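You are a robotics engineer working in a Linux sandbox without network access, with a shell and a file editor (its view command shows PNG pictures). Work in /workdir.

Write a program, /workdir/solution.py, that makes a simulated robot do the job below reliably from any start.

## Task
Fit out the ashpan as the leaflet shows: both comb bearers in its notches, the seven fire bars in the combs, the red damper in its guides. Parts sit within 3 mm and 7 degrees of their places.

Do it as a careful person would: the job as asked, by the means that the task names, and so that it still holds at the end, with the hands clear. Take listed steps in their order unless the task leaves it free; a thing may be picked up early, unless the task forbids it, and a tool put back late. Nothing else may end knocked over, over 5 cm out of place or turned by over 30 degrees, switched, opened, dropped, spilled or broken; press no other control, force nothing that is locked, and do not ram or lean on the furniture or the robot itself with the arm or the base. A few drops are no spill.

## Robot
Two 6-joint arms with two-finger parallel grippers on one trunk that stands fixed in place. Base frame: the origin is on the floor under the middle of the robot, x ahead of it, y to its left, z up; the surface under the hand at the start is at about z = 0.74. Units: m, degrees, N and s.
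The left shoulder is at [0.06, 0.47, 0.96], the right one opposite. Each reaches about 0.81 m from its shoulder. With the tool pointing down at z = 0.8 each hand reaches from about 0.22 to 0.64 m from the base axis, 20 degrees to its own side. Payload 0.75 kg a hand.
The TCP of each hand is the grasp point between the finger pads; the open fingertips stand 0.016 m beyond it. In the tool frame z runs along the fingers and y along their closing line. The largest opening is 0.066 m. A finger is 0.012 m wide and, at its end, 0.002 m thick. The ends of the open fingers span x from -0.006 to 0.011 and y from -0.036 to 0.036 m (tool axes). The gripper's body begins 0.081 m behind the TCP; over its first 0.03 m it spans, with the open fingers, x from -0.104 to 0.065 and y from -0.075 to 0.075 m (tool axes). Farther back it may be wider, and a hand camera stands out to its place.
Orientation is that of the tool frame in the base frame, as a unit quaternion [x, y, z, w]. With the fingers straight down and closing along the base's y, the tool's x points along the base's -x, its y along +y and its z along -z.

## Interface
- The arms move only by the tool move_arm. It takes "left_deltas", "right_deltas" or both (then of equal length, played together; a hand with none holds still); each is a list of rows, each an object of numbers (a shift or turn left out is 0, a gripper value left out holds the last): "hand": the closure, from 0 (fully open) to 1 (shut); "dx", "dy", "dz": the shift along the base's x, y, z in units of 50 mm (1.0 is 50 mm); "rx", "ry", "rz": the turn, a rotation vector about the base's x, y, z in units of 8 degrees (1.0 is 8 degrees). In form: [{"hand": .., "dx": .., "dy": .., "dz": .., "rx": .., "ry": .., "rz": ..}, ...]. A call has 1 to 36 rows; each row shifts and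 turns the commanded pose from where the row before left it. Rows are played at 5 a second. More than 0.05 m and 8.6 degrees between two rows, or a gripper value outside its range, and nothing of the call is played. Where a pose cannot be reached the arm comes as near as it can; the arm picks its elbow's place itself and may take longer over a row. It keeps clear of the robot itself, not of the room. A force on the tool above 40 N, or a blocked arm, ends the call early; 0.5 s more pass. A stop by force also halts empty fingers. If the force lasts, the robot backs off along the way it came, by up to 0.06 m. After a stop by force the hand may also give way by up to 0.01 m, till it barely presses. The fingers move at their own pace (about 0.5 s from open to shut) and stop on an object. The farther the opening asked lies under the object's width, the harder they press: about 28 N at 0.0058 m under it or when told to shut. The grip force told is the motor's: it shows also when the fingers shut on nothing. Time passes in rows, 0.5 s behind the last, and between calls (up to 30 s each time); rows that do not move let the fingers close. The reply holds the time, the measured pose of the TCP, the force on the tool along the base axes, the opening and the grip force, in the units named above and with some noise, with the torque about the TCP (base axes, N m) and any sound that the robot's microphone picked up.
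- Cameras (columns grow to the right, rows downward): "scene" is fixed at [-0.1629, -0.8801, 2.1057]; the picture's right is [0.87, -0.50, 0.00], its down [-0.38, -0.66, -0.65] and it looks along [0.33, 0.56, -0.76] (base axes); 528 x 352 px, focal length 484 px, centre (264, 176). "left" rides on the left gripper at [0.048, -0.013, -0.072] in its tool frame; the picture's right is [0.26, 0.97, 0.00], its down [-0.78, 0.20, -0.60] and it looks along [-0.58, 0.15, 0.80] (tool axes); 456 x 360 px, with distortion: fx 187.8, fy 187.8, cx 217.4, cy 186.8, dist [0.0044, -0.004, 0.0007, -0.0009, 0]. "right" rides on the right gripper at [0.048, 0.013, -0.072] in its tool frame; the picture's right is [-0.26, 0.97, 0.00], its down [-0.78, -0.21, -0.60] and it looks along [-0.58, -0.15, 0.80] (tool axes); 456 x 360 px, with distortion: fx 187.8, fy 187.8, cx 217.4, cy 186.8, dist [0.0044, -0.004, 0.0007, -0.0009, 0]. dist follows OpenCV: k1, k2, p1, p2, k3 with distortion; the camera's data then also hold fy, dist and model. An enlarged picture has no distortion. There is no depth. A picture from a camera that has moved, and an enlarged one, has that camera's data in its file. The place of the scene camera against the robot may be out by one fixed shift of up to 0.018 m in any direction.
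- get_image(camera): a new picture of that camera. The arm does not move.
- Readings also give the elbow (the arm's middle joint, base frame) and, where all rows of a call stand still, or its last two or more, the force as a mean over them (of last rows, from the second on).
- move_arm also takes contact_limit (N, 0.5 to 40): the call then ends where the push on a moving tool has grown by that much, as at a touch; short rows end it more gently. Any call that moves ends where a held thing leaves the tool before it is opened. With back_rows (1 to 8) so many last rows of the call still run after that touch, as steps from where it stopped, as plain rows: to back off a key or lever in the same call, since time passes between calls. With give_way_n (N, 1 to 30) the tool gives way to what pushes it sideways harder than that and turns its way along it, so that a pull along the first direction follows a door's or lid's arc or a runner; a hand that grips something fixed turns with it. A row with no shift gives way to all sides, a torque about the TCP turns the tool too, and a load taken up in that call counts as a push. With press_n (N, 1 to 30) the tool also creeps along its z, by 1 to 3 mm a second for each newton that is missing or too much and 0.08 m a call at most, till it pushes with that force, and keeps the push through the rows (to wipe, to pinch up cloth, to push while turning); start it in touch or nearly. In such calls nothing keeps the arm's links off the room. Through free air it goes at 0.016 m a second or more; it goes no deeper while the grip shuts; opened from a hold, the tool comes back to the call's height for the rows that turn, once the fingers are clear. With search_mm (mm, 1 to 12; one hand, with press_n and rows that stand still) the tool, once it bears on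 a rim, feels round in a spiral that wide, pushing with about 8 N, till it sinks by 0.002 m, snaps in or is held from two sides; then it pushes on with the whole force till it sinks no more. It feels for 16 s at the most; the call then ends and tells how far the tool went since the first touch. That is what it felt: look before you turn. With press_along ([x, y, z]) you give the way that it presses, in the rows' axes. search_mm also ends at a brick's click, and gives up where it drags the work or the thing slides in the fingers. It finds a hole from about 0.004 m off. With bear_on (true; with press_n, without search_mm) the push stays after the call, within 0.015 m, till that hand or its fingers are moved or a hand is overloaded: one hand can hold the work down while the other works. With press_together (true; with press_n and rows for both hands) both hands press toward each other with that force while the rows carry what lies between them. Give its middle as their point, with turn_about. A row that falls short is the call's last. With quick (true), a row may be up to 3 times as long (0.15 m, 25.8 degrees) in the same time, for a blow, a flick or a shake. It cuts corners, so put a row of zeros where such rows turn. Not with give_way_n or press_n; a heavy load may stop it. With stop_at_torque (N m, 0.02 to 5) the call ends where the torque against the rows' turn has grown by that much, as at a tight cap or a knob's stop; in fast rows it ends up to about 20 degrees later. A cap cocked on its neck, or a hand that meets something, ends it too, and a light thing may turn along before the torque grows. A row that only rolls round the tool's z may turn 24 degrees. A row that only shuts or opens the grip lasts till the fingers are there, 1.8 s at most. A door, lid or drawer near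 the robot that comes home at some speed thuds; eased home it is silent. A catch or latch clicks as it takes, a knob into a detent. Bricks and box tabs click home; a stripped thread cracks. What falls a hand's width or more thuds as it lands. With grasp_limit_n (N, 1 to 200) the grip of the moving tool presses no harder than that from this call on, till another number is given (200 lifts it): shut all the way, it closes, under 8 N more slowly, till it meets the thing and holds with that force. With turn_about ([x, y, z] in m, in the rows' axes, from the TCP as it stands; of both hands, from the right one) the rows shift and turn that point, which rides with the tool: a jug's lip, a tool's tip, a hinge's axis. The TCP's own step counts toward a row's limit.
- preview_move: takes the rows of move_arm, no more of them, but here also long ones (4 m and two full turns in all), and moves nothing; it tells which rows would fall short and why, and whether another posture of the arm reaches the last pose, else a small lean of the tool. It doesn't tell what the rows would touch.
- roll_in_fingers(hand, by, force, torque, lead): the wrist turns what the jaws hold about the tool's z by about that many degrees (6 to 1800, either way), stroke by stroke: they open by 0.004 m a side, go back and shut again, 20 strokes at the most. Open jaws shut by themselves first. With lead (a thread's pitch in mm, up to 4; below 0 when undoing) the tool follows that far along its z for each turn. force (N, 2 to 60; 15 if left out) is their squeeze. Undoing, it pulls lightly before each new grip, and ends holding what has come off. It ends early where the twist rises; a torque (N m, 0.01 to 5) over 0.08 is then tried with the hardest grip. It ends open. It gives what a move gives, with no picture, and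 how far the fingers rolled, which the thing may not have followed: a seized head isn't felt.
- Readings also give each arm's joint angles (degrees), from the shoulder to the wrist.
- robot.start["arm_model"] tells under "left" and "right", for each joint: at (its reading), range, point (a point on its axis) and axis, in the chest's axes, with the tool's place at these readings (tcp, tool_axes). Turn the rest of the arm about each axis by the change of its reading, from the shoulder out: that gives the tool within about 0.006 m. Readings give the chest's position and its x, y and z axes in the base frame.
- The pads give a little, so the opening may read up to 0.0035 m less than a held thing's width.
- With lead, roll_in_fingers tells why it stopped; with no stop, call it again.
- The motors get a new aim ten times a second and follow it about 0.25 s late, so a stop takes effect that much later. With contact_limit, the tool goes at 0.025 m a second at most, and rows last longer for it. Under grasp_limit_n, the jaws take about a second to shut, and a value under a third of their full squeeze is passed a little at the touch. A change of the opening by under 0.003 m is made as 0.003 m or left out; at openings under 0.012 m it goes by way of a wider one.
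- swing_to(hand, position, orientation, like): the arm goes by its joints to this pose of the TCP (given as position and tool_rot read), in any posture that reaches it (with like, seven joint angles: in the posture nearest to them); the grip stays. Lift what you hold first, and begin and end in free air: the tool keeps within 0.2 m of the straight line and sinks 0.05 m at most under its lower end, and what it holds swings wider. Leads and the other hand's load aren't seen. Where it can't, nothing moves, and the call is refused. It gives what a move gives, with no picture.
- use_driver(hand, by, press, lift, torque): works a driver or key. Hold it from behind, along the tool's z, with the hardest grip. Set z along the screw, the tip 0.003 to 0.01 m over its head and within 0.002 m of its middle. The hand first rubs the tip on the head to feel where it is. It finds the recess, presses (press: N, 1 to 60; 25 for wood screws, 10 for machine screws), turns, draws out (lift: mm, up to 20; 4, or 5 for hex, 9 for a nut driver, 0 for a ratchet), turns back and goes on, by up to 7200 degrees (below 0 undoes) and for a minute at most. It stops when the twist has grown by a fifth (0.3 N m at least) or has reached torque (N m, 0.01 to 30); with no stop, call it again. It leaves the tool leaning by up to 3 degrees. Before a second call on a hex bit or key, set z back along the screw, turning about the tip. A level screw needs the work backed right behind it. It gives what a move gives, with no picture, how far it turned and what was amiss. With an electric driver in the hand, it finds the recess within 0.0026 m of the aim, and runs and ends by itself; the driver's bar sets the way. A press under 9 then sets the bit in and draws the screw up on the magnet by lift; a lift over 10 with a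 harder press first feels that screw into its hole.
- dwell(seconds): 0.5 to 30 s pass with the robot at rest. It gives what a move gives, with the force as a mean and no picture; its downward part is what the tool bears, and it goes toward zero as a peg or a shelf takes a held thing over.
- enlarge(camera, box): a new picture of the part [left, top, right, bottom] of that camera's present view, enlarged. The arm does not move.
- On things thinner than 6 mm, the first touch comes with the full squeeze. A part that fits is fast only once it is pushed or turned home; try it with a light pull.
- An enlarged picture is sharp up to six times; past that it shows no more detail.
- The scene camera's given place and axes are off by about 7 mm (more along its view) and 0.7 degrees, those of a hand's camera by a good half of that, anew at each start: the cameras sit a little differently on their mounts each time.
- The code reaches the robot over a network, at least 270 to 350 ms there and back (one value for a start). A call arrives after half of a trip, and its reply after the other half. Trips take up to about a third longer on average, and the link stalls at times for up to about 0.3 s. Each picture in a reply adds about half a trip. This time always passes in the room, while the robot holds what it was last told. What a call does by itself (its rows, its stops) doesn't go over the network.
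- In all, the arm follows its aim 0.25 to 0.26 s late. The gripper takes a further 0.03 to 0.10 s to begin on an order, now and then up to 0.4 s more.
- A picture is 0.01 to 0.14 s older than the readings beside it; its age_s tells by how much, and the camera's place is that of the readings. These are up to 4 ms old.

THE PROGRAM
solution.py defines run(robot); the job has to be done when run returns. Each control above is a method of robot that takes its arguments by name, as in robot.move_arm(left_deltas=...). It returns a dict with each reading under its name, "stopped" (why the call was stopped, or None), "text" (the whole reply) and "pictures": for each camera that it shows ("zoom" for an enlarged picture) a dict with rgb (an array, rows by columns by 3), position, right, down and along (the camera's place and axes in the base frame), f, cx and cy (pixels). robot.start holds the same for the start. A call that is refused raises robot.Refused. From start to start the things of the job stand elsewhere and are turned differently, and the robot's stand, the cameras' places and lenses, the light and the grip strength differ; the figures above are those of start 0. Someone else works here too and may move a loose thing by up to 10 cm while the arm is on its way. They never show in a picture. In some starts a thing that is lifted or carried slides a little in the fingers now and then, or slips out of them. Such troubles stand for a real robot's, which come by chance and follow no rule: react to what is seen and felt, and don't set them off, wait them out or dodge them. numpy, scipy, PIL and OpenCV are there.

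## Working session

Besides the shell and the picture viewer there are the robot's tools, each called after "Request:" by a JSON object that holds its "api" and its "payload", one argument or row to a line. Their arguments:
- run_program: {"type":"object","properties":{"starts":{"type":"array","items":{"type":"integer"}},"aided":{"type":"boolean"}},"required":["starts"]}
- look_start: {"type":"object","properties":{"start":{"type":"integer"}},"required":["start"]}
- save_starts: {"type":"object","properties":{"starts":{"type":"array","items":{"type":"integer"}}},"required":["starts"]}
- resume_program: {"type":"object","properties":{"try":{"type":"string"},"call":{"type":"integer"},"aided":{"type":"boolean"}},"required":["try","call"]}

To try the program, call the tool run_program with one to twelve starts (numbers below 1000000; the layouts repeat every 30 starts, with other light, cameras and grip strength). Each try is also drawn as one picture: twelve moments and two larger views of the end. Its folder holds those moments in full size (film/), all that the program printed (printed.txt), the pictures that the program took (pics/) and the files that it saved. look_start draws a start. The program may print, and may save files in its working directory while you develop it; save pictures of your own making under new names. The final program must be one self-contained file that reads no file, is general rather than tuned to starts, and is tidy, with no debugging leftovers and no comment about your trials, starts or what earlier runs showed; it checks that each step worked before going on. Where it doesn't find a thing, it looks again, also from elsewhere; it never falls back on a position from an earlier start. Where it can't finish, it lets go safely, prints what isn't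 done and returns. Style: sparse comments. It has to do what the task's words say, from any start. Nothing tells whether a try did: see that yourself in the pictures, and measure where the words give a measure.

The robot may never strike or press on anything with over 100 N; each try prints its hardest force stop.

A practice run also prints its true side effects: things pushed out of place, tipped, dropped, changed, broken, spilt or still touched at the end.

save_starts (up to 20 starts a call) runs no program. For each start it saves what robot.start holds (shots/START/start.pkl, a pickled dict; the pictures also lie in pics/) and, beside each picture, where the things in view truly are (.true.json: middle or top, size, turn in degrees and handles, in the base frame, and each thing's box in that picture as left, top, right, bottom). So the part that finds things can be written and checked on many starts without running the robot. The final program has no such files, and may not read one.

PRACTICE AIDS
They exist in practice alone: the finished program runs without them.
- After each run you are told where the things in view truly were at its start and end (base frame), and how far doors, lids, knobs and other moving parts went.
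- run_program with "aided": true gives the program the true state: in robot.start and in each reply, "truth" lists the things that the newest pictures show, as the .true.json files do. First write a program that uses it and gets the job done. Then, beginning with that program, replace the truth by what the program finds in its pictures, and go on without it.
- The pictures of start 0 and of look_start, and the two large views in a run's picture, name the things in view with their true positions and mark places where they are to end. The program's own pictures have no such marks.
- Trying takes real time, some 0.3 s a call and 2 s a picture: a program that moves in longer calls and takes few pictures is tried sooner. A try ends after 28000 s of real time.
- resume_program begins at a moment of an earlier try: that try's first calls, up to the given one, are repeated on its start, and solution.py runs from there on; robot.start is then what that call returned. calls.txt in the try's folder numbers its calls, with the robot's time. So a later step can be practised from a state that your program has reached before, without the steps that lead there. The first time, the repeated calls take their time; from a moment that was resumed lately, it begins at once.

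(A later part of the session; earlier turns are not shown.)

```bash
cd /workdir; cat lib/a_geom.py lib/b_belief.py
```

```text
"""Fit out the ashpan: two comb bearers, seven fire bars, then the damper.

Models of the parts are matched to the edges in the hand cameras' pictures. One Kalman filter holds the
places of all things and the errors of both arms, so every look also calibrates the arm that took it.
"""
import collections
import contextlib
import copy
import functools
import itertools

import cv2
import numpy as np
from scipy.linalg import block_diag
from scipy.ndimage import maximum_filter1d
from scipy.optimize import linear_sum_assignment
from scipy.spatial import ConvexHull, cKDTree
from scipy.spatial.transform import Rotation

MM, DEG = 0.001, np.pi / 180
TABLE = 0.74
RANDOM = np.random.default_rng(0)


class Setback(Exception):
    """A step did not work; the job takes a new look and plans again."""


class OutOfReach(Setback):
    """An arm stopped short of its goal without touching anything."""


# ---------------------------------------------------------------- poses

def pose(shift=(0, 0, 0), turn=(0, 0, 0)):
    T = np.eye(4)
    T[:3, :3] = cv2.Rodrigues(np.array(turn, float))[0]
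    T[:3, 3] = shift
    return T


def invert(T):
    out = np.eye(4)
    out[:3, :3], out[:3, 3] = T[:3, :3].T, -T[:3, :3].T @ T[:3, 3]
    return out


def apply(T, points):
    return points @ T[:3, :3].T + T[:3, 3]


def raised(T, height):
    return pose((0, 0, height)) @ T


def step_between(A, B):
    """Shift and rotation vector, in the outer axes, that take pose A to pose B."""
    return np.r_[B[:3, 3] - A[:3, 3], Rotation.from_matrix(B[:3, :3] @ A[:3, :3].T).as_rotvec()]


def part_way(T, step, share):
    return pose(T[:3, 3] + share * step[:3], share * step[3:]) @ pose(-T[:3, 3]) @ T


def adjoint(T):
    R, out = T[:3, :3], np.zeros((6, 6))
    out[:3, :3] = out[3:, 3:] = R
    out[:3, 3:] = np.cross(T[:3, 3], R.T).T
    return out


def unit(v):
    return v / np.maximum(np.linalg.norm(v, axis=-1, keepdims=True), 1e-12)


def spread(shift, turn):
    """Standard deviations of a pose, from millimetres and degrees."""
    return np.r_[np.ones(3) * shift * MM, np.ones(3) * turn * DEG]


# ---------------------------------------------------------------- shapes, as unions of convex pieces in mm

class Shape:
    def __init__(self, pieces, spacing=2 * MM):
        self.pieces = [np.array(p, float) * MM for p in pieces]
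        planes, lines = [], []
        for v in self.pieces:
            faces = ConvexHull(v).equations
            faces = faces[np.unique(faces.round(5), axis=0, return_index=True)[1]]
            on = np.abs(v @ faces[:, :3].T + faces[:, 3]) < 1e-7
            planes.append(faces)
            lines += [(v[i], v[j]) for i, j in itertools.combinations(range(len(v)), 2) if (on[i] & on[j]).sum() > 1]
        most = max(map(len, planes))
        self.planes = np.array([np.vstack([f] + [f[:1]] * (most - len(f))) for f in planes])
        self.low, self.high = np.vstack(self.pieces).min(0), np.vstack(self.pieces).max(0)
        self.middle = (self.low + self.high) / 2
        self.sample_edges(lines, spacing)

    def sample_edges(self, lines, spacing):
        around = (np.arange(24)[:, None] + 0.37) * np.pi / 12
        rows = []
        for k, (a, b) in enumerate(lines):
            n = max(1, round(np.linalg.norm(b - a) / spacing))
            along = unit(b - a)
            across = unit(np.cross(along, (0.3, 0.5, 0.8)))
            ring = 0.05 * MM * (np.cos(around) * across + np.sin(around) * np.cross(along, across))
            points = a + (np.arange(n)[:, None] + 0.5) / n * (b - a)
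            solid = (self.distance((points[:, None] + ring).reshape(-1, 3)) < 1e-9).reshape(n, 24).sum(1)
            rows += [np.r_[p, (b - a) / n, k, s] for p, s in zip(points, solid) if s < 24 and abs(s - 12) > 1]
        rows = np.array(rows)
        rows = rows[np.sort(np.unique(rows[:, :3].round(4), axis=0, return_index=True)[1])]
        self.points, self.steps, self.line, self.convex = rows[:, :3], rows[:, 3:6], rows[:, 6], rows[:, 7] < 12
        self.rank = np.arange(len(rows)) * 0.618034 % 1
        self.cloud = np.vstack([self.points[self.convex][::2]] + self.pieces)

    def distance(self, points):
        return (self.planes[:, :, :3] @ points.T + self.planes[:, :, 3:]).max(1).min(0)

    def cast(self, origin, rays):
        """How far along each ray the shape is met, in ray lengths."""
        out = np.full(len(rays), np.inf)
        with np.errstate(all='ignore'):
            a, b = (self.low - origin) / rays, (self.high - origin) / rays
            near = np.minimum(a, b).max(1) <= np.maximum(a, b).min(1)
            slope = self.planes[:, :, :3] @ rays[near].T
            t = -(self.planes[:, :, :3] @ origin + self.planes[:, :, 3])[:, :, None] / slope
        enter, leave = np.where(slope < 0, t, -np.inf).max(1), np.where(slope >= 0, t, np.inf).min(1)
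        out[near] = np.where((enter < leave) & (enter > 0), enter, np.inf).min(0)
        return out


def clearance(first, second, limit):
    """Least distance, up to limit, between two lists of (shape, pose)."""
    for (a, A), (b, B) in itertools.product(first, second):
        centres = apply(A, a.middle) - apply(B, b.middle)
        if np.linalg.norm(centres) - (np.linalg.norm(a.high - a.low) + np.linalg.norm(b.high - b.low)) / 2 > limit:
            continue
        for mover, solid, T in ((a, b, invert(B) @ A), (b, a, invert(A) @ B)):
            points = apply(T, mover.cloud)
            points = points[((points > solid.low - limit) & (points < solid.high + limit)).all(1)]
            if len(points):
                limit = min(limit, solid.distance(points).min())
    return limit


def box(x0, x1, y0, y1, z0, z1):
    return np.array(list(itertools.product((x0, x1), (y0, y1), (z0, z1))), float)


def slab_xz(outline, y0, y1):
    return np.array([(x, y, z) for x, z in outline for y in (y0, y1)], float)


def slab_yz(outline, x0, x1):
    return np.array([(x, y, z) for y, z in outline for x in (x0, x1)], float)


def mirrored(pieces, axis):
    return pieces + [p * np.where(np.arange(3) == axis, -1, 1) for p in pieces]


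def teeth(slots, end, floor, top, narrow, wide):
    """Outlines of the teeth that stand between tapered slots."""
    feet = [-end] + [s + d for s in slots for d in (-narrow, narrow)] + [end]
    tops = [-end] + [s + d for s in slots for d in (-wide, wide)] + [end]
    return [[(feet[i], floor), (feet[i + 1], floor), (tops[i + 1], top), (tops[i], top)] for i in range(0, len(feet), 2)]


def pan_pieces():
    side = [box(78.2, 81, -91, 91, 0, 40), box(48.2, 78.2, -91, -88.2, 12, 38.6),
            box(58, 66, -95.6, -91, 3.8, 42), box(51, 66, -98.1, -95.6, 3.8, 43.5)]
    side += mirrored([slab_yz([(69.8, 40), (91, 40), (91, 50), (71.2, 50), (69.8, 48.3)], 78.2, 81)], 1)
    side.append(slab_yz([(s * y, z) for y, z in ((60.2, 40), (60.2, 48.3), (58.8, 50)) for s in (-1, 1)], 78.2, 81))
    return mirrored(side, 0) + [box(-78.2, 78.2, -88.2, 88.2, 0, 3), box(-78.2, 78.2, 88.2, 91, 0, 50),
                                box(-78.2, 78.2, -91, -88.2, 0, 12), box(-78.2, 78.2, -91, -88.2, 38.6, 50),
                                box(-66, 66, -98.1, -91, 0, 3.8)]


def bar_pieces():
    outlines = [(85, 0), (85, 15)], [(60, 15), (57, 22.5), (28.5, 26.6), (3, 28)]
    return [[(a * x, b * (6 - z / 7), -z) for x, z in o for a in (-1, 1) for b in (-1, 1)] for o in outlines]


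def bearer_pieces():
    back = [box(-88, 88, -4, 4, -14.5, -9), slab_xz([(-76.8, -14.5), (76.8, -14.5), (72.6, -25), (-72.6, -25)], -4, 4)]
    return back + [slab_xz(t, -4, 4) for t in teeth(range(-63, 64, 21), 88, -9, 0, 4.5, 6.9)]


def damper_pieces():
    plate = [(s * x, z) for x, z in ((57, -24), (57, -64), (53.5, -68)) for s in (-1, 1)]
    return [slab_xz(plate, -1.5, 1.5), box(-16, 16, -1.5, 1.5, -24, 0)]


RACK_SLOTS = range(-66, 67, 33)
IN_RACK = {'bar': 38, 'bearer': 47, 'damper': 76}


def rack_pieces():
    rail = [box(62, 70, -78, 78, 8, 22)] + [slab_yz(t, 62, 70) for t in teeth(RACK_SLOTS, 78, 22, 28, 4.2, 6.2)]
    return mirrored(rail, 0) + [box(-76, 76, -80, 80, 0, 8)]


def finger_pieces(side):
    wedge = [(x, y, 16) for x in (-1.2, 8.6) for y in (0, 1.8)] + [(x, y, -34) for x in (-19.1, 18.7) for y in (5, 23.8)]
    return [np.array(wedge) * (1, side, 1)]


def knuckle_pieces(side):
    layers = (-24, -15, 15, 6, 23), (-33, -20, 22, 6, 33), (-45, -24, 24, 7, 39), (-81, -24, 22, 7, 39)
    return [[(x, side * y, z) for z, x0, x1, y0, y1 in layers for x in (x0, x1) for y in (y0, y1)]]


SHAPES = {'pan': Shape(pan_pieces()), 'rack': Shape(rack_pieces()), 'bar': Shape(bar_pieces()),
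          'bearer': Shape(bearer_pieces()), 'damper': Shape(damper_pieces())}
FINGERS = {s: Shape(finger_pieces(s)) for s in (-1, 1)}
KNUCKLES = {s: Shape(knuckle_pieces(s), 4 * MM) for s in (-1, 1)}
PALM = Shape([box(-28, 28, -75, 75, -112, -81), box(28, 70, -25, 25, -102, -70), box(-115, -25, -25, 25, -162, -98),
              box(-30, 30, -30, 30, -225, -112)], 4 * MM)
FOREARM = Shape([box(-25, 300, -32, 32, -25, 25)], 8 * MM)
UPPER_ARM = Shape([box(-25, 75, -35, 35, -25, 320)], 8 * MM)
TIP = np.array([3.7, 0, 16]) * MM


# ---------------------------------------------------------------- what is known, and how well

class Belief:
    """Kalman filter over the errors of all frames, six values to a frame."""
    SIZE = 6 * 40

    def __init__(self):
        self.frames = []
        self.P = np.zeros((self.SIZE, self.SIZE))

    def update(self, A, S, H, found):
        """Take in a pose error `found` with prior covariance S, information H and Jacobian A."""
        PA = self.P @ A.T
        change = PA @ np.linalg.solve(S, found)
        self.P -= PA @ np.linalg.solve(np.eye(6) + H @ S, H) @ PA.T
        self.P = (self.P + self.P.T) / 2
        for frame in self.frames:
            frame.nudge(change[frame.slot])


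class Frame:
    def __init__(self, belief, parent, local, sigma):
        self.belief, self.slot = belief, slice(6 * len(belief.frames), 6 * len(belief.frames) + 6)
        belief.frames.append(self)
        self.reset(parent, local, sigma)

    def reset(self, parent, local, sigma):
        self.parent, self.local = parent, local
        self.belief.P[self.slot] = self.belief.P[:, self.slot] = 0
        self.loosen(sigma)

    def loosen(self, sigma, axes=np.eye(6)):
        self.belief.P[self.slot, self.slot] += (axes * sigma ** 2) @ axes.T

    def nudge(self, change):
        self.local = self.local @ pose(change[:3], change[3:])

    def pose(self):
        return self.parent.pose() @ self.local if self.parent else self.local

    def twists(self):
        return adjoint(self.pose())

    def jacobian(self):
        J = self.parent.jacobian() if self.parent else np.zeros((6, Belief.SIZE))
        J[:, self.slot] += self.twists()
        return J

    def against(self, other):
        """Jacobian of this frame's error against another frame, in its own axes."""
        return adjoint(invert(self.pose())) @ (self.jacobian() - (other.jacobian() if other else 0))

    def doubt(self, other):
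        A = self.against(other)
        return np.sqrt(np.diag(A @ self.belief.P @ A.T))

    def attach(self, parent):
        """Go with another parent from now on, keeping the pose and what is known about it."""
        A = np.eye(Belief.SIZE)
        A[self.slot] = self.against(parent)
        self.belief.P = A @ self.belief.P @ A.T
        self.parent, self.local = parent, invert(parent.pose()) @ self.pose() if parent else self.pose()


class Thing(Frame):
    def __init__(self, belief, kind):
        super().__init__(belief, None, np.eye(4), np.zeros(6))
        self.kind, self.shape = kind, SHAPES[kind]
        self.known = False

    def solid(self):
        return self.shape, self.pose()

    def middle(self):
        return apply(self.pose(), self.shape.middle)


# ---------------------------------------------------------------- pictures

class Picture:
    def __init__(self, data):
        self.f, self.centre = data['f'], np.array([data['cx'], data['cy']])
        self.zoom = round(self.f / 188)
        rgb = data['rgb']
        if 'dist' in data:
            K = np.array([[self.f, 0, data['cx'] - 0.5], [0, data['fy'], data['cy'] - 0.5], [0, 0, 1]])
            maps = cv2.initUndistortRectifyMap(K, np.array(data['dist']), None, K, rgb.shape[1::-1], cv2.CV_32FC1)
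            rgb = cv2.remap(rgb, *maps, cv2.INTER_CUBIC, borderMode=cv2.BORDER_REPLICATE)
        self.rgb = rgb
        self.size = np.array(rgb.shape[1::-1])
        self.free, self.clues, self.support, self.claims = np.ones(rgb.shape[:2], bool), None, {}, {}
        self.told = pose(data['position'], Rotation.from_matrix(
            np.array([data['right'], data['down'], data['along']]).T).as_rotvec())

    @functools.lru_cache(2)
    def smooth(self):
        return cv2.GaussianBlur(self.rgb.astype(np.float32), (0, 0), 0.7)

    @functools.lru_cache(2)
    def log(self):
        return cv2.GaussianBlur(np.log(self.rgb.astype(np.float32) + 25), (0, 0), 0.9)

    def project(self, points):
        return points[..., :2] / np.maximum(points[..., 2:], MM) * self.f + self.centre

    def shows(self, points, masked=True):
        u = self.project(points)
        ok = (points[:, 2] > 0.02) & ((u > 4) & (u < self.size - 4)).all(1)
        if masked:
            ok[ok] = self.free[u[ok, 1].astype(int), u[ok, 0].astype(int)]
        return ok

    def mask(self, solids, margin):
        """Mark as hidden what these solids, given in the camera's frame, cover."""
        cover = np.zeros(self.free.shape, np.uint8)
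        for shape, T in solids:
            for piece in shape.pieces:
                v = apply(T, piece)
                cuts = [a + (b - a) * (a[2] - 5 * MM) / (a[2] - b[2])
                        for a in v[v[:, 2] > 5 * MM] for b in v[v[:, 2] <= 5 * MM]]
                if (v[:, 2] > 5 * MM).any():
                    corners = self.project(np.vstack([v[v[:, 2] > 5 * MM]] + cuts))
                    cv2.fillConvexPoly(cover, cv2.convexHull(corners.astype(np.int32)), 1)
        self.free = cv2.dilate(cover, np.ones((2 * margin + 1,) * 2, np.uint8)) == 0

    def claimed(self, frame):
        """The pixels of the edges that belong to other things than this."""
        out = np.zeros(self.free.shape, np.uint8)
        for other, u in self.claims.items():
            if other is not frame:
                out[u[:, 1], u[:, 0]] = 1
        return cv2.dilate(out, np.ones((3, 3), np.uint8))

    def gradients(self, image, u, normal, reach, outward):
        """Contrast across and along each edge point, at the offsets -reach..reach along its normal."""
        across = np.arange(-reach - 1, reach + 2)[None, :, None, None] * normal[:, None, None]
        along = np.array([-1.5, 0, 1.5])[:, None] * (normal[:, ::-1] * (1, -1))[:, None, None]
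        at = (u[:, None, None] + across + along - 0.5).astype(np.float32)
        values = cv2.remap(image, at.reshape(len(u), -1, 2), None, cv2.INTER_LINEAR, borderMode=cv2.BORDER_REPLICATE)
        values = values.reshape(*at.shape[:3], 3)
        rise = (values[:, 2:] - values[:, :-2]).mean(2) / 2
        if outward:
            rise = np.maximum(rise, 0)
        return np.linalg.norm(rise, axis=-1), np.linalg.norm(values[:, 1:-1, 2] - values[:, 1:-1, 0], axis=-1) / 3


class Edges:
    """The edge points of some solids that a picture should show, kept in the axes of one frame."""

    def __init__(self, picture, seen_from, solids, others, outline=False):
        """solids are given in that frame, others in the camera's; seen_from is the frame's pose in the camera's."""
        self.picture, self.outline = picture, outline
        blockers = [(s, invert(T)) for s, T in others + [(s, seen_from @ T) for s, T in solids]]
        parts = []
        for k, (shape, T) in enumerate(solids):
            P, D = apply(seen_from @ T, shape.points), shape.steps @ (seen_from @ T)[:3, :3].T
            length = np.linalg.norm(picture.project(P + D) - picture.project(P), axis=1)
            keep = np.flatnonzero(picture.shows(P, not outline) & (shape.rank < length / 2.5))
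            if outline:
                keep = keep[shape.points[keep, 2] > -22 * MM]
                side = unit(np.cross(D, P))[keep] * 0.2 * MM
                own = invert(seen_from @ T)
                hits = [np.isfinite(shape.cast(own[:3, 3], (P[keep] + s * side) @ own[:3, :3].T)) for s in (1, -1)]
                D[keep[hits[1]]] *= -1
                keep = keep[hits[0] != hits[1]]
            for blocker, B in blockers:
                keep = keep[blocker.cast(B[:3, 3], P[keep] @ B[:3, :3].T) > 0.998]
            parts.append(np.c_[apply(T, shape.points[keep]), D[keep] @ seen_from[:3, :3], shape.line[keep] + 1000 * k,
                               shape.convex[keep]])
        rows = np.vstack(parts)
        self.points, self.along, self.convex = rows[:, :3], unit(rows[:, 3:6]), rows[:, 7] > 0
        self.line = np.unique(rows[:, 6], return_inverse=True)[1]
        self.count, self.claimed, self.matched = len(rows), None, None

    def unclaimed(self, u, normal, reach):
        at = (u[:, None] + np.arange(-reach, reach + 1)[:, None] * normal[:, None] - 0.5).astype(np.float32)
        return cv2.remap(self.claimed, at, None, cv2.INTER_NEAREST) == 0

    def linearize(self, T):
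        """Pixels, normals and the Jacobian of the offsets along them by the frame's error."""
        P = apply(T, self.points)
        u = self.picture.project(P)
        tangent = unit(self.picture.project(P + self.along @ T[:3, :3].T * 1e-4) - u)
        normal = tangent[:, ::-1] * (-1, 1)
        g = np.c_[normal, -(normal * P[:, :2]).sum(1) / P[:, 2]] * (self.picture.f / P[:, 2:]) @ T[:3, :3]
        return u, normal, np.c_[g, np.cross(self.points, g)]

    def search(self, T, S):
        """The error, within the covariance S, that puts most points on edges."""
        pick = RANDOM.permutation(self.count)[:400]
        u, normal, J = (a[pick] for a in self.linearize(T))
        sigma = np.percentile(np.sqrt(((J @ S) * J).sum(1)), 90)
        if sigma < 0.8:
            return np.zeros(6)
        reach = int(min(45, 3.5 * sigma + 3))
        across, along = self.picture.gradients(self.picture.log(), u, normal, reach, self.outline)
        peaks = np.maximum(0, across ** 2 - 6 * along ** 2) / (across ** 2 + 0.03 ** 2)
        peaks *= (across >= maximum_filter1d(across, 3, axis=1)) * np.where(self.unclaimed(u, normal, reach), 1, 0.4)
        L = np.linalg.cholesky(S)
        J = J @ L
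        tries = RANDOM.normal(size=(2000, 6)) * RANDOM.uniform(0.3, 1.5, (2000, 1))
        for blur in [b for b in (6, 4, 3, 2, 1.4) if b < sigma] + [1]:
            reward = np.max([np.roll(peaks, k, 1) * np.exp(-0.5 * (k / blur) ** 2)
                             for k in range(-int(2 * blur), int(2 * blur) + 1)], 0)
            reward -= reward.mean(1, keepdims=True)
            reward[:, [0, -1]] = 0
            jitter = np.linalg.cholesky(np.linalg.inv(6 * J.T @ J / len(J) / blur ** 2 + 4 * np.eye(6)))
            for _ in range(3):
                offsets = np.clip(np.rint(tries @ J.T + reach), 0, 2 * reach).astype(int)
                merit = reward[np.arange(len(J)), offsets].mean(1) - 0.01 * (tries ** 2).sum(1)
                best = tries[np.argsort(-merit)[:40]]
                tries = np.vstack([best, np.repeat(best, 10, 0) + RANDOM.normal(size=(400, 6)) @ jitter.T])
        return L @ tries[0]

    def match(self, u, normal, radius):
        """Offset of the nearest clear edge from each point, and its quality from 0 to 1."""
        reach = int(radius) + 2
        across, along = self.picture.gradients(self.picture.smooth(), u, normal, reach, self.outline)
        before, mid, after = across[:, :-2], across[:, 1:-1], across[:, 2:]
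        peak = (mid >= after) & (mid > before) & (mid > 2.5 * along[:, 1:-1]) & (mid > 2.5) & self.unclaimed(u, normal, reach - 1)
        offset = np.arange(1 - reach, reach) + 0.5 * (before - after) / np.minimum(before - 2 * mid + after, -1e-6)
        quality = peak * mid / (mid + 5) * np.maximum(0, 1 - (offset / radius) ** 2) ** 2
        best = np.arange(len(u)), quality.argmax(1)
        return np.where(quality[best] > 0, offset[best], 0), quality[best]

    def crowded(self, u, normal):
        """Points with another edge so close beside them that the two blur together."""
        a, b = cKDTree(u).query_pairs(5, output_type='ndarray').T
        apart = np.abs(((u[a] - u[b]) * normal[a]).sum(1))
        close = (np.abs((normal[a] * normal[b]).sum(1)) > 0.9) & (apart > 0.3) & (apart < 3)
        return np.isin(np.arange(len(u)), np.r_[a[close], b[close]])

    def fit(self, T, S, guess=None):
        """Returns the frame's error, the information on it and how well the picture supports it."""
        if guess is None:
            found = self.search(T, S)
        else:
            found = guess + self.search(T @ pose(guess[:3], guess[3:]), np.diag(spread(3, 1.5) ** 2))
        prior = np.linalg.inv(S)
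        crowded = self.crowded(*self.linearize(T)[:2])
        for radius in (3, 2.5, 2, 1.5, 1.5):
            u, normal, J = self.linearize(T @ pose(found[:3], found[3:]))
            offset, quality = self.match(u, normal, radius)
            weight = quality * np.where(crowded, 1, 6)
            weight /= 1 + np.bincount(self.line, weight)[self.line] * np.where(crowded, 0.5, 0.15) ** 2
            H = J.T @ (J * weight[:, None])
            found = np.linalg.solve(prior + H, H @ found + J.T @ (weight * offset))
        self.matched = np.clip(u + offset[:, None] * normal, 0, self.picture.size - 1)[quality > 0.2].astype(int)
        weight = np.where(self.convex, 1, 0.2) * np.where(crowded, 0.5, 1) * np.where(self.unclaimed(u, normal, 0)[:, 0], 1, 0.01)
        return found, H, np.average(np.minimum(1, quality / 0.4), weights=weight)
```

```bash
cd /workdir; cat lib/c_arm.py lib/d_rig.py lib/e_route.py
```

```text
# ---------------------------------------------------------------- arms

UPPER, OFFSET, FORE, HAND = 0.3, 0.06, 0.3, 0.2
TOOL_AXES = pose((HAND, 0, 0), (0, np.pi / 2, 0))
MOUNTS = {'left': pose((0.0481, -0.0128, -0.0717), (-0.5433, -0.4187, 1.2633)),
          'right': pose((0.0481, 0.0128, -0.0717), (-0.4479, -0.5826, 1.7585))}
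JOINT_AXES = (2, 1, 1, 0, 1, 0)
WIDEST = 0.066
MASSES = {'bar': 0.27, 'bearer': 0.2, 'damper': 0.1}


def joint_frames(q):
    """The frame of each joint and of the tool, from the shoulder."""
    shifts = (0, 0, 0), (0, 0, 0), (OFFSET, 0, UPPER), (0, 0, 0), (FORE, 0, 0), (0, 0, 0)
    frames = [np.eye(4)]
    for shift, axis, angle in zip(shifts, JOINT_AXES, q - np.array([0, 0, np.pi / 2, 0, 0, 0])):
        frames.append(frames[-1] @ pose(shift, np.eye(3)[axis] * angle))
    return frames[1:] + [frames[-1] @ TOOL_AXES]


def joint_twists(frames, about):
    axes = np.array([F[:3, k] for F, k in zip(frames, JOINT_AXES)])
    return np.vstack([np.cross(axes, about - np.array([F[:3, 3] for F in frames[:6]])).T, axes.T])


def joint_angles(T):
    """Angles that put the tool at T from the shoulder, elbow up; out of reach the arm is straight."""
    W = T @ invert(TOOL_AXES)
    x, y, z = W[:3, 3]
    upper, crank = np.hypot(UPPER, OFFSET), np.arctan2(OFFSET, UPPER)
    bend = np.arccos(np.clip((x * x + y * y + z * z - upper ** 2 - FORE ** 2) / (2 * upper * FORE), -1, 1))
    lift = np.arctan2(np.hypot(x, y), z) - np.arctan2(FORE * np.sin(bend), upper + FORE * np.cos(bend))
    swing = np.arctan2(y, x)
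    M = (pose(turn=(0, np.pi / 2 - lift - bend, 0)) @ pose(turn=(0, 0, -swing)) @ W)[:3, :3]
    return np.array([swing, lift - crank, bend + crank, np.arctan2(M[1, 0], -M[2, 0]),
                     np.arccos(np.clip(M[0, 0], -1, 1)), np.arctan2(M[0, 1], M[0, 2])])


class Joints(Frame):
    """The chain from shoulder to tool; its six errors are the offsets of the joint readings."""

    def __init__(self, belief, parent):
        super().__init__(belief, parent, None, np.array([0.7, 1, 1, 2, 2.5, 2.5]) * DEG)
        self.q, self.offset = np.zeros(6), np.zeros(6)

    def nudge(self, change):
        self.offset = self.offset + change

    def frames(self, q):
        base = self.parent.pose()
        return [base @ F for F in joint_frames(q + self.offset)]

    def pose(self):
        return self.frames(self.q)[-1]

    def twists(self):
        return joint_twists(self.frames(self.q), np.zeros(3))


class Lag:
    """Learns how far each joint stays behind its command, through weight and friction."""
    BAND = np.array([0.32, 0.8, 0.42, 0.2, 0.25, 0.22]) * DEG
    GIVE = np.array([0, -0.115, -0.12, -0.8, -0.8, 0]) * DEG
    LEAST_STEP = np.array([0.06, 0.08, 0.14, 0.14, 0.16, 0.16]) * DEG

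    def __init__(self):
        self.gain = np.c_[np.zeros(6), self.GIVE, self.BAND]
        self.P = np.diag(np.c_[0.3 * self.BAND, 0.2 * self.GIVE, 0.25 * self.BAND].ravel() ** 2)

    @staticmethod
    def terms(q, way, load):
        frames = joint_frames(q)
        masses = ((2, 0.93, apply(frames[1], np.array([0.02, 0, 0.2]))), (3, 0.8, apply(frames[2], np.array([0.15, 0, 0]))),
                  (6, 1.15, apply(frames[6], np.array([-0.008, 0, -0.125]))), (6, load, frames[6][:3, 3]))
        torque = sum(-9.81 * m * joint_twists(frames, at)[2] * (np.arange(6) < n) for n, m, at in masses)
        return np.c_[np.ones(6), torque, way]

    def command(self, q, way, load):
        return q + (self.gain * self.terms(q, way, load)).sum(1)

    def learn(self, goal, reached, way, load, travel):
        frames = joint_frames(goal)
        noise = np.linalg.pinv(joint_twists(frames, frames[-1][:3, 3]) / spread(0.6, 0.2)[:, None])
        R = noise @ noise.T + np.diag(np.where(np.abs(way) < 1, DEG, 0.06 * DEG) ** 2)
        A = block_diag(*self.terms(goal, way, load))
        self.P += np.diag(np.outer(self.BAND * min(0.06, 0.02 + travel / 2), (1, 0, 0.5)).ravel() ** 2)
        K = self.P @ A.T @ np.linalg.inv(A @ self.P @ A.T + R)
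        self.gain += (K @ np.clip(goal - reached, -0.7 * DEG, 0.7 * DEG)).reshape(6, 3)
        self.P -= K @ A @ self.P


class Arm:
    LOW = np.array([-100, -60, 27, -120, 15, -168]) * DEG
    HIGH = np.array([100, 66, 165, 120, 120, 168]) * DEG

    def __init__(self, belief, start, side):
        self.side, self.sign = side, 1 if side == 'left' else -1
        self.mirror = np.array([-self.sign, 1, 1, -self.sign, 1, -self.sign])
        self.shoulder = pose(np.add(start['arm_model'][side]['point'][1], start['chest position']))
        self.joints = Joints(belief, Frame(belief, None, self.shoulder, spread(8, 0.3)))
        self.tool = Frame(belief, self.joints, np.eye(4), spread((0.5, 0.5, 1), 0.1))
        self.camera = Frame(belief, self.tool, MOUNTS[side], spread(4, 0.4))
        self.lag, self.bias, self.first_picture = Lag(), np.zeros(3), Picture(start['pictures'][side])
        self.commanded = self.held = self.grip = None
        self.read(start)

    def read(self, reply):
        """Joint angles from all readings together, which is finer than any one of them."""
        q = np.delete(reply[self.side + '_joint angles'], 2) * self.mirror * DEG
        told = pose(reply[self.side + '_position'] - self.bias, Rotation.from_quat(reply[self.side + '_tool_rot']).as_rotvec())
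        told, frames = invert(self.shoulder) @ told, joint_frames(q)
        J = joint_twists(frames, frames[-1][:3, 3]) / spread(0.15, 0.07)[:, None]
        miss = step_between(frames[-1], told) / spread(0.15, 0.07)
        self.joints.q = q + np.linalg.solve(J.T @ J + np.eye(6) / (0.05 * DEG) ** 2, J.T @ miss)
        self.gap, self.force = reply[self.side + '_finger_gap'], reply[self.side + '_contact_force']

    def read_picture(self, picture):
        told = invert(self.shoulder) @ picture.told @ invert(MOUNTS[self.side])
        self.bias += 0.2 * np.clip(self.nominal(self.joints.q)[:3, 3] - (self.shoulder @ told)[:3, 3], -MM / 2, MM / 2)
        self.joints.q = joint_angles(told)

    def nominal(self, q):
        return self.shoulder @ joint_frames(q)[-1]

    def pose_at(self, q):
        return self.joints.frames(q)[-1] @ self.tool.local

    def solve(self, T):
        return joint_angles(invert(self.joints.parent.local) @ T @ invert(self.tool.local)) - self.joints.offset

    def slack(self, q):
        """How far the joints are from their limits, the elbow from being stretched."""
        return np.minimum(q + self.joints.offset * (0, 0, 1, 0, 0, 0) - self.LOW, self.HIGH - q)

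    def allows(self, q, margin=0):
        return self.slack(q).min() > margin

    def load(self):
        return MASSES[self.held.kind] if self.held else 0

    def lost_load(self):
        return self.held is not None and self.gap < 0.3 * self.grip.width

    def solids(self, q=None, gap=None):
        frames = self.joints.frames(self.joints.q if q is None else q)
        hand = hand_solids(frames[-1] @ self.tool.local, self.gap if gap is None else gap)
        return hand + [(FOREARM, frames[3]), (UPPER_ARM, frames[1])]

    def rows_to(self, q):
        goal = self.nominal(q)
        step = step_between(self.commanded, goal) / spread(50, 8)
        n = int(max(np.linalg.norm(step[:3]) / 0.98, np.linalg.norm(step[3:]) / 1.05)) + 1
        self.commanded = goal
        return [dict(zip(('dx', 'dy', 'dz', 'rx', 'ry', 'rz'), map(float, step / n)))] * n

    def rows(self, path, pace):
        """Rows along a path of joint angles, eased in and out, that push each joint through its friction."""
        path = np.array([self.joints.q] + list(path))
        poses = [self.nominal(q) for q in path]
        steps = np.array([step_between(A, B) for A, B in zip(poses, poses[1:])])
        cost = np.maximum(np.linalg.norm(steps[:, :3], axis=1) / pace,
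                          np.linalg.norm(steps[:, 3:], axis=1) / min(7.5 * DEG, 6 * pace))
        arc = np.r_[0, np.cumsum(cost + 1e-9)]
        count = int(arc[-1]) + 2
        speed = np.minimum(1, np.minimum(np.arange(1, count + 1) / 2, (np.arange(count, 0, -1) - 0.4) / 2.6))
        marks = np.cumsum(speed) / speed.sum() * arc[-1]
        stops = np.array([np.interp(marks, arc, joint) for joint in path.T]).T
        rows, way = [], np.zeros(6)
        for before, q in zip(np.vstack([path[:1], stops]), stops):
            way = np.clip(way + (q - before) / Lag.LEAST_STEP, -1, 1)
            rows += self.rows_to(self.lag.command(q, way, self.load()))
        self.aim = stops[-1], way, np.abs(path[-1] - path[0]).max()
        return rows + [{}]


def hand_solids(T, gap):
    return [(part[s], T @ pose((0, s * gap / 2, 0))) for part in (FINGERS, KNUCKLES) for s in (-1, 1)] + [(PALM, T)]


# ---------------------------------------------------------------- the robot as a whole

ENOUGH = {'pan': 0.5, 'rack': 0.4, 'bar': 0.55, 'bearer': 0.45, 'damper': 0.45}


class Rig:
    """Moves the arms and keeps the belief in line with the pictures."""
    SLACK = np.diag(spread(0.15, 0.1) ** 2)

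    def __init__(self, robot):
        self.robot, self.belief = robot, Belief()
        self.arms = [Arm(self.belief, robot.start, side) for side in ('left', 'right')]
        self.things, self.backdrop = [], []

    def known(self):
        return [thing for thing in self.things if thing.known]

    def other(self, arm):
        return self.arms[arm is self.arms[0]]

    def holder(self, thing):
        return next((arm for arm in self.arms if arm.held is thing), None)

    def read(self, reply):
        for arm in self.arms:
            arm.read(reply)
        return reply

    def take_command(self, arm):
        """Rows count from the last command, so give one outright at the start and after a stop."""
        q = arm.lag.command(arm.joints.q, np.zeros(6), arm.load())
        T = arm.commanded = arm.nominal(q)
        try:
            self.read(self.robot.swing_to(hand=arm.side, position=T[:3, 3].tolist(),
                                          orientation=Rotation.from_matrix(T[:3, :3]).as_quat().tolist(),
                                          like=np.insert(q * arm.mirror / DEG, 2, 0).tolist()))
        except self.robot.Refused:
            pass

    def play(self, arm, rows):
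        for i in range(0, len(rows), 36):
            reply = self.read(self.robot.move_arm(**{arm.side + '_deltas': rows[i:i + 36]}))
            trouble = 'a part has slipped from the fingers' if any(a.lost_load() for a in self.arms) else reply['stopped']
            if trouble or 'out of reach' in reply['text']:
                arm.commanded = None
                raise Setback(trouble) if trouble else OutOfReach(f'the {arm.side} arm fell short')

    def follow(self, arm, path, pace=0.035, free=True):
        if arm.commanded is None:
            self.take_command(arm)
        self.play(arm, arm.rows(path, pace))
        goal, way, travel = arm.aim
        arm.joints.loosen(np.full(6, 0.04 * DEG * np.sqrt(travel)))
        if free:
            arm.lag.learn(goal, arm.joints.q, way, arm.load(), travel)

    def reach(self, arm, goal, pace=0.012, free=True, start=None):
        """Go straight to a pose of the tool."""
        start = arm.tool.pose() if start is None else start
        step = step_between(start, goal)
        n = int(np.linalg.norm(step[:3]) / (4 * MM)) + 1
        self.follow(arm, [arm.solve(part_way(start, step, t)) for t in np.arange(n + 1) / n], pace, free)

    def slide(self, arm, start, goal):
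        """Move the tool against friction, making up for how far it trails; then ease off and tell the shift made."""
        before, aim = arm.tool.pose(), goal
        for _ in range(3):
            self.reach(arm, aim, pace=0.006, free=False, start=start)
            miss = np.r_[(goal - arm.tool.pose())[:2, 3], 0]
            if np.linalg.norm(miss) < 2 * MM:
                break
            start, aim = aim, pose(unit(miss) * min(np.linalg.norm(miss), 0.01)) @ aim
        self.reach(arm, arm.tool.pose(), free=False)
        return arm.tool.pose() @ invert(before)

    def set_gap(self, arm, gap):
        self.play(arm, [{'hand': float(np.clip(1 - gap / WIDEST, 0, 1))}])

    def snap(self, arm, spot=None):
        """A picture from the hand; with a spot, the part round it enlarged twice."""
        if spot is None:
            picture = Picture(self.robot.get_image(camera=arm.side)['pictures'][arm.side])
        else:
            centre = arm.first_picture.project(apply(invert(arm.camera.pose()), spot))
            left, top = np.clip(centre - (114, 90), 0, (228, 180)).astype(int).tolist()
            picture = Picture(self.robot.enlarge(camera=arm.side, box=[left, top, left + 228, top + 180])['pictures']['zoom'])
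        arm.read_picture(picture)
        arm.joints.loosen(np.full(6, 0.02 * DEG))
        picture.arm, picture.q = arm, arm.joints.q
        if spot is None and arm.held is None and arm.gap > 0.02:
            fingers = Edges(picture, invert(arm.camera.local), hand_solids(np.eye(4), arm.gap)[:2], [], outline=True)
            self.measure(arm.tool, arm.camera, fingers, 0.6)
        own, view = arm.solids(), invert(arm.camera.pose())
        picture.mask([(s, view @ T) for s, T in own[:4] + own[5:] + self.other(arm).solids()], 4 * picture.zoom)
        return picture

    def edges(self, picture, thing):
        view = invert(picture.arm.camera.pose())
        others = [(t.shape, view @ t.pose()) for t in self.known() if t is not thing]
        return Edges(picture, view @ thing.pose(), [(thing.shape, np.eye(4))], others)

    def measure(self, frame, camera, edges, enough, guess=None):
        """Fit the frame to the picture and take the result in if it is likely and has enough support."""
        A = frame.against(camera)
        S = A @ self.belief.P @ A.T + self.SLACK
        edges.claimed = edges.picture.claimed(frame)
        found, H, support = edges.fit(invert(camera.pose()) @ frame.pose(), S, guess)
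        if support >= enough and found @ np.linalg.solve(S, found) < 60:
            self.belief.update(A, S, H, found)
            edges.picture.claims[frame] = edges.matched
            return support
        return min(support, enough - 0.01)

    def study(self, picture, things, seen=None, trial=False):
        """Measure the things in a picture, the surest first; seen is a guess at the pose in the camera's frame."""
        arm = picture.arm
        now, arm.joints.q = arm.joints.q, picture.q
        for thing in sorted(things, key=lambda t: t.doubt(self.things[0])[:3].sum() + (self.holder(t) is not None)):
            edges, guess = self.edges(picture, thing), None
            if seen is not None:
                guess = step_between(np.eye(4), invert(thing.pose()) @ arm.camera.pose() @ seen)
            picture.support.pop(thing, None)
            if edges.count >= 25:
                enough = np.inf if trial else ENOUGH[thing.kind]
                picture.support[thing] = self.measure(thing, arm.camera, edges, enough, guess), edges.count
        arm.joints.q = now
        self.anchor()

    def anchor(self):
        """Pictures only tell how things lie to each other, so keep the whole from drifting off the shoulders."""
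        left, right = (arm.joints.parent.local[:3, 3] for arm in self.arms)
        told = np.mean([arm.shoulder[:3, 3] for arm in self.arms], 0)
        back = pose(told * (1, 1, 0), (0, 0, np.arctan2(*(left - right)[:2]))) @ pose((left + right) * (-0.5, -0.5, 0))
        for frame in self.belief.frames:
            if frame.parent is None:
                frame.local = back @ frame.local

    # ------------------------------------------------------------ keeping clear

    def around(self, but):
        return [thing.solid() for thing in self.known() if thing is not but]

    def clear(self, arm, T, gap, but, need):
        """Whether the arm, with its tool at T, keeps off the furniture and that far from all things but one."""
        solids = arm.solids(arm.solve(T), gap)
        return self.open_room(solids[:5]) > 1.5 * MM and clearance(solids, self.around(but), need + MM) > need

    def apart(self, thing, T, limit):
        """How far a thing at the pose T would stay from all others that it doesn't carry."""
        return clearance([(thing.shape, T)], [t.solid() for t in self.known() if thing not in (t, t.parent)], limit)

    def room(self, arm, q):
        """How clear the arm and its load stay; the other arm counts at half its distance."""
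        solids = arm.solids(q) + ([(arm.held.shape, arm.pose_at(q) @ arm.held.local)] if arm.held else [])
        hand, upper_arm = solids[:5] + solids[7:], solids[6]
        limit = clearance(solids, self.around(arm.held), clearance(hand, [upper_arm], min(0.03, self.open_room(hand))))
        return clearance(solids, self.other(arm).solids(), 2 * limit) / 2 if limit > 0 else limit

    def note_room(self, thing):
        """Where a thing of the job stands, the leaflet does not."""
        points = apply(thing.pose(), thing.shape.cloud)
        self.backdrop.append((points[:, 1].max(), points[:, 1].min(), points[:, 0].max()))

    def on_table(self, shape, T):
        """Whether a thing at T keeps off the table's near and right edges, which run close by the racks."""
        low = apply(T, shape.cloud).min(0)[:2]
        return any((low > rack.middle()[:2] - (0.18, 0.11)).all() for rack in self.known() if rack.kind == 'rack')

    def open_room(self, solids):
        """Distance to the table, to the robot's own stand and to the space behind the work, where the leaflet leans."""
        x, y, z = np.vstack([apply(T, shape.cloud) for shape, T in solids]).T
        back = np.full(len(x), 0.56)
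        for left, right, far in self.backdrop:
            back = np.where((y > right - 0.1) & (y < left + 0.1), np.maximum(back, far + 0.04), back)
        stand = np.maximum.reduce([x - 0.185, z - 0.865, 0.8 - z])
        return min((z - TABLE).min() + 2 * MM, (back + 0.45 * (z - TABLE) - x).min(), stand.min())

    def route(self, arm, goal):
        """A clear path of joint angles to the goal, or None. It may be tight only near ends that are."""
        start = arm.joints.q
        moved = np.linalg.norm((arm.nominal(goal) - arm.nominal(start))[:3, 3])
        t = np.linspace(0, 1, int(max(6, moved / 0.015, np.abs(goal - start).max() / (5 * DEG))) + 1)[1:, None]
        need = np.minimum(0.018, np.minimum(*(0.9 * self.room(arm, q) - 1.5 * MM + 0.08 * moved * gone
                                              for q, gone in ((start, t[:, 0]), (goal, 1 - t[:, 0])))))
        margin = min(-8 * DEG, arm.slack(start).min() - DEG, arm.slack(goal).min() - DEG)
        lifts = [np.array([0, -back, fold, 0, back - fold, 0]) for back, fold in ((0, 0), (5, 1), (11, 4), (20, 13), (35, 30), (55, 50))]
        for detour in lifts + [lifts[k % 6] + RANDOM.normal(size=6) * (20, 8, 12, 20, 20, 30) for k in range(90)]:
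            path = start + t * (goal - start) + np.minimum(1, 3.5 * np.minimum(t, 1 - t)) * detour * DEG
            if all(arm.allows(path[i], margin) and self.room(arm, path[i]) >= need[i] for i in RANDOM.permutation(len(t))):
                return path
        return None

    def go(self, arm, goal):
        path = self.route(arm, goal)
        if path is None:
            raise Setback(f'the {arm.side} arm finds no clear way')
        self.follow(arm, path)


def facing(yaw, lean):
    """Tool orientation: the camera looks toward yaw, and a positive lean turns it further down."""
    return pose(turn=(0, 0, yaw)) @ pose(turn=(0, lean + np.pi, 0))


def viewpoint(arm, spot, distance, yaw, lean):
    """Joint angles that show the spot in the part of the picture that the fingers leave free."""
    T = facing(yaw, lean)
    camera = T @ arm.camera.local
    T[:3, 3] = spot - apply(camera, distance * unit(np.array([0, -0.55, 1])))
    return arm.solve(T)
```

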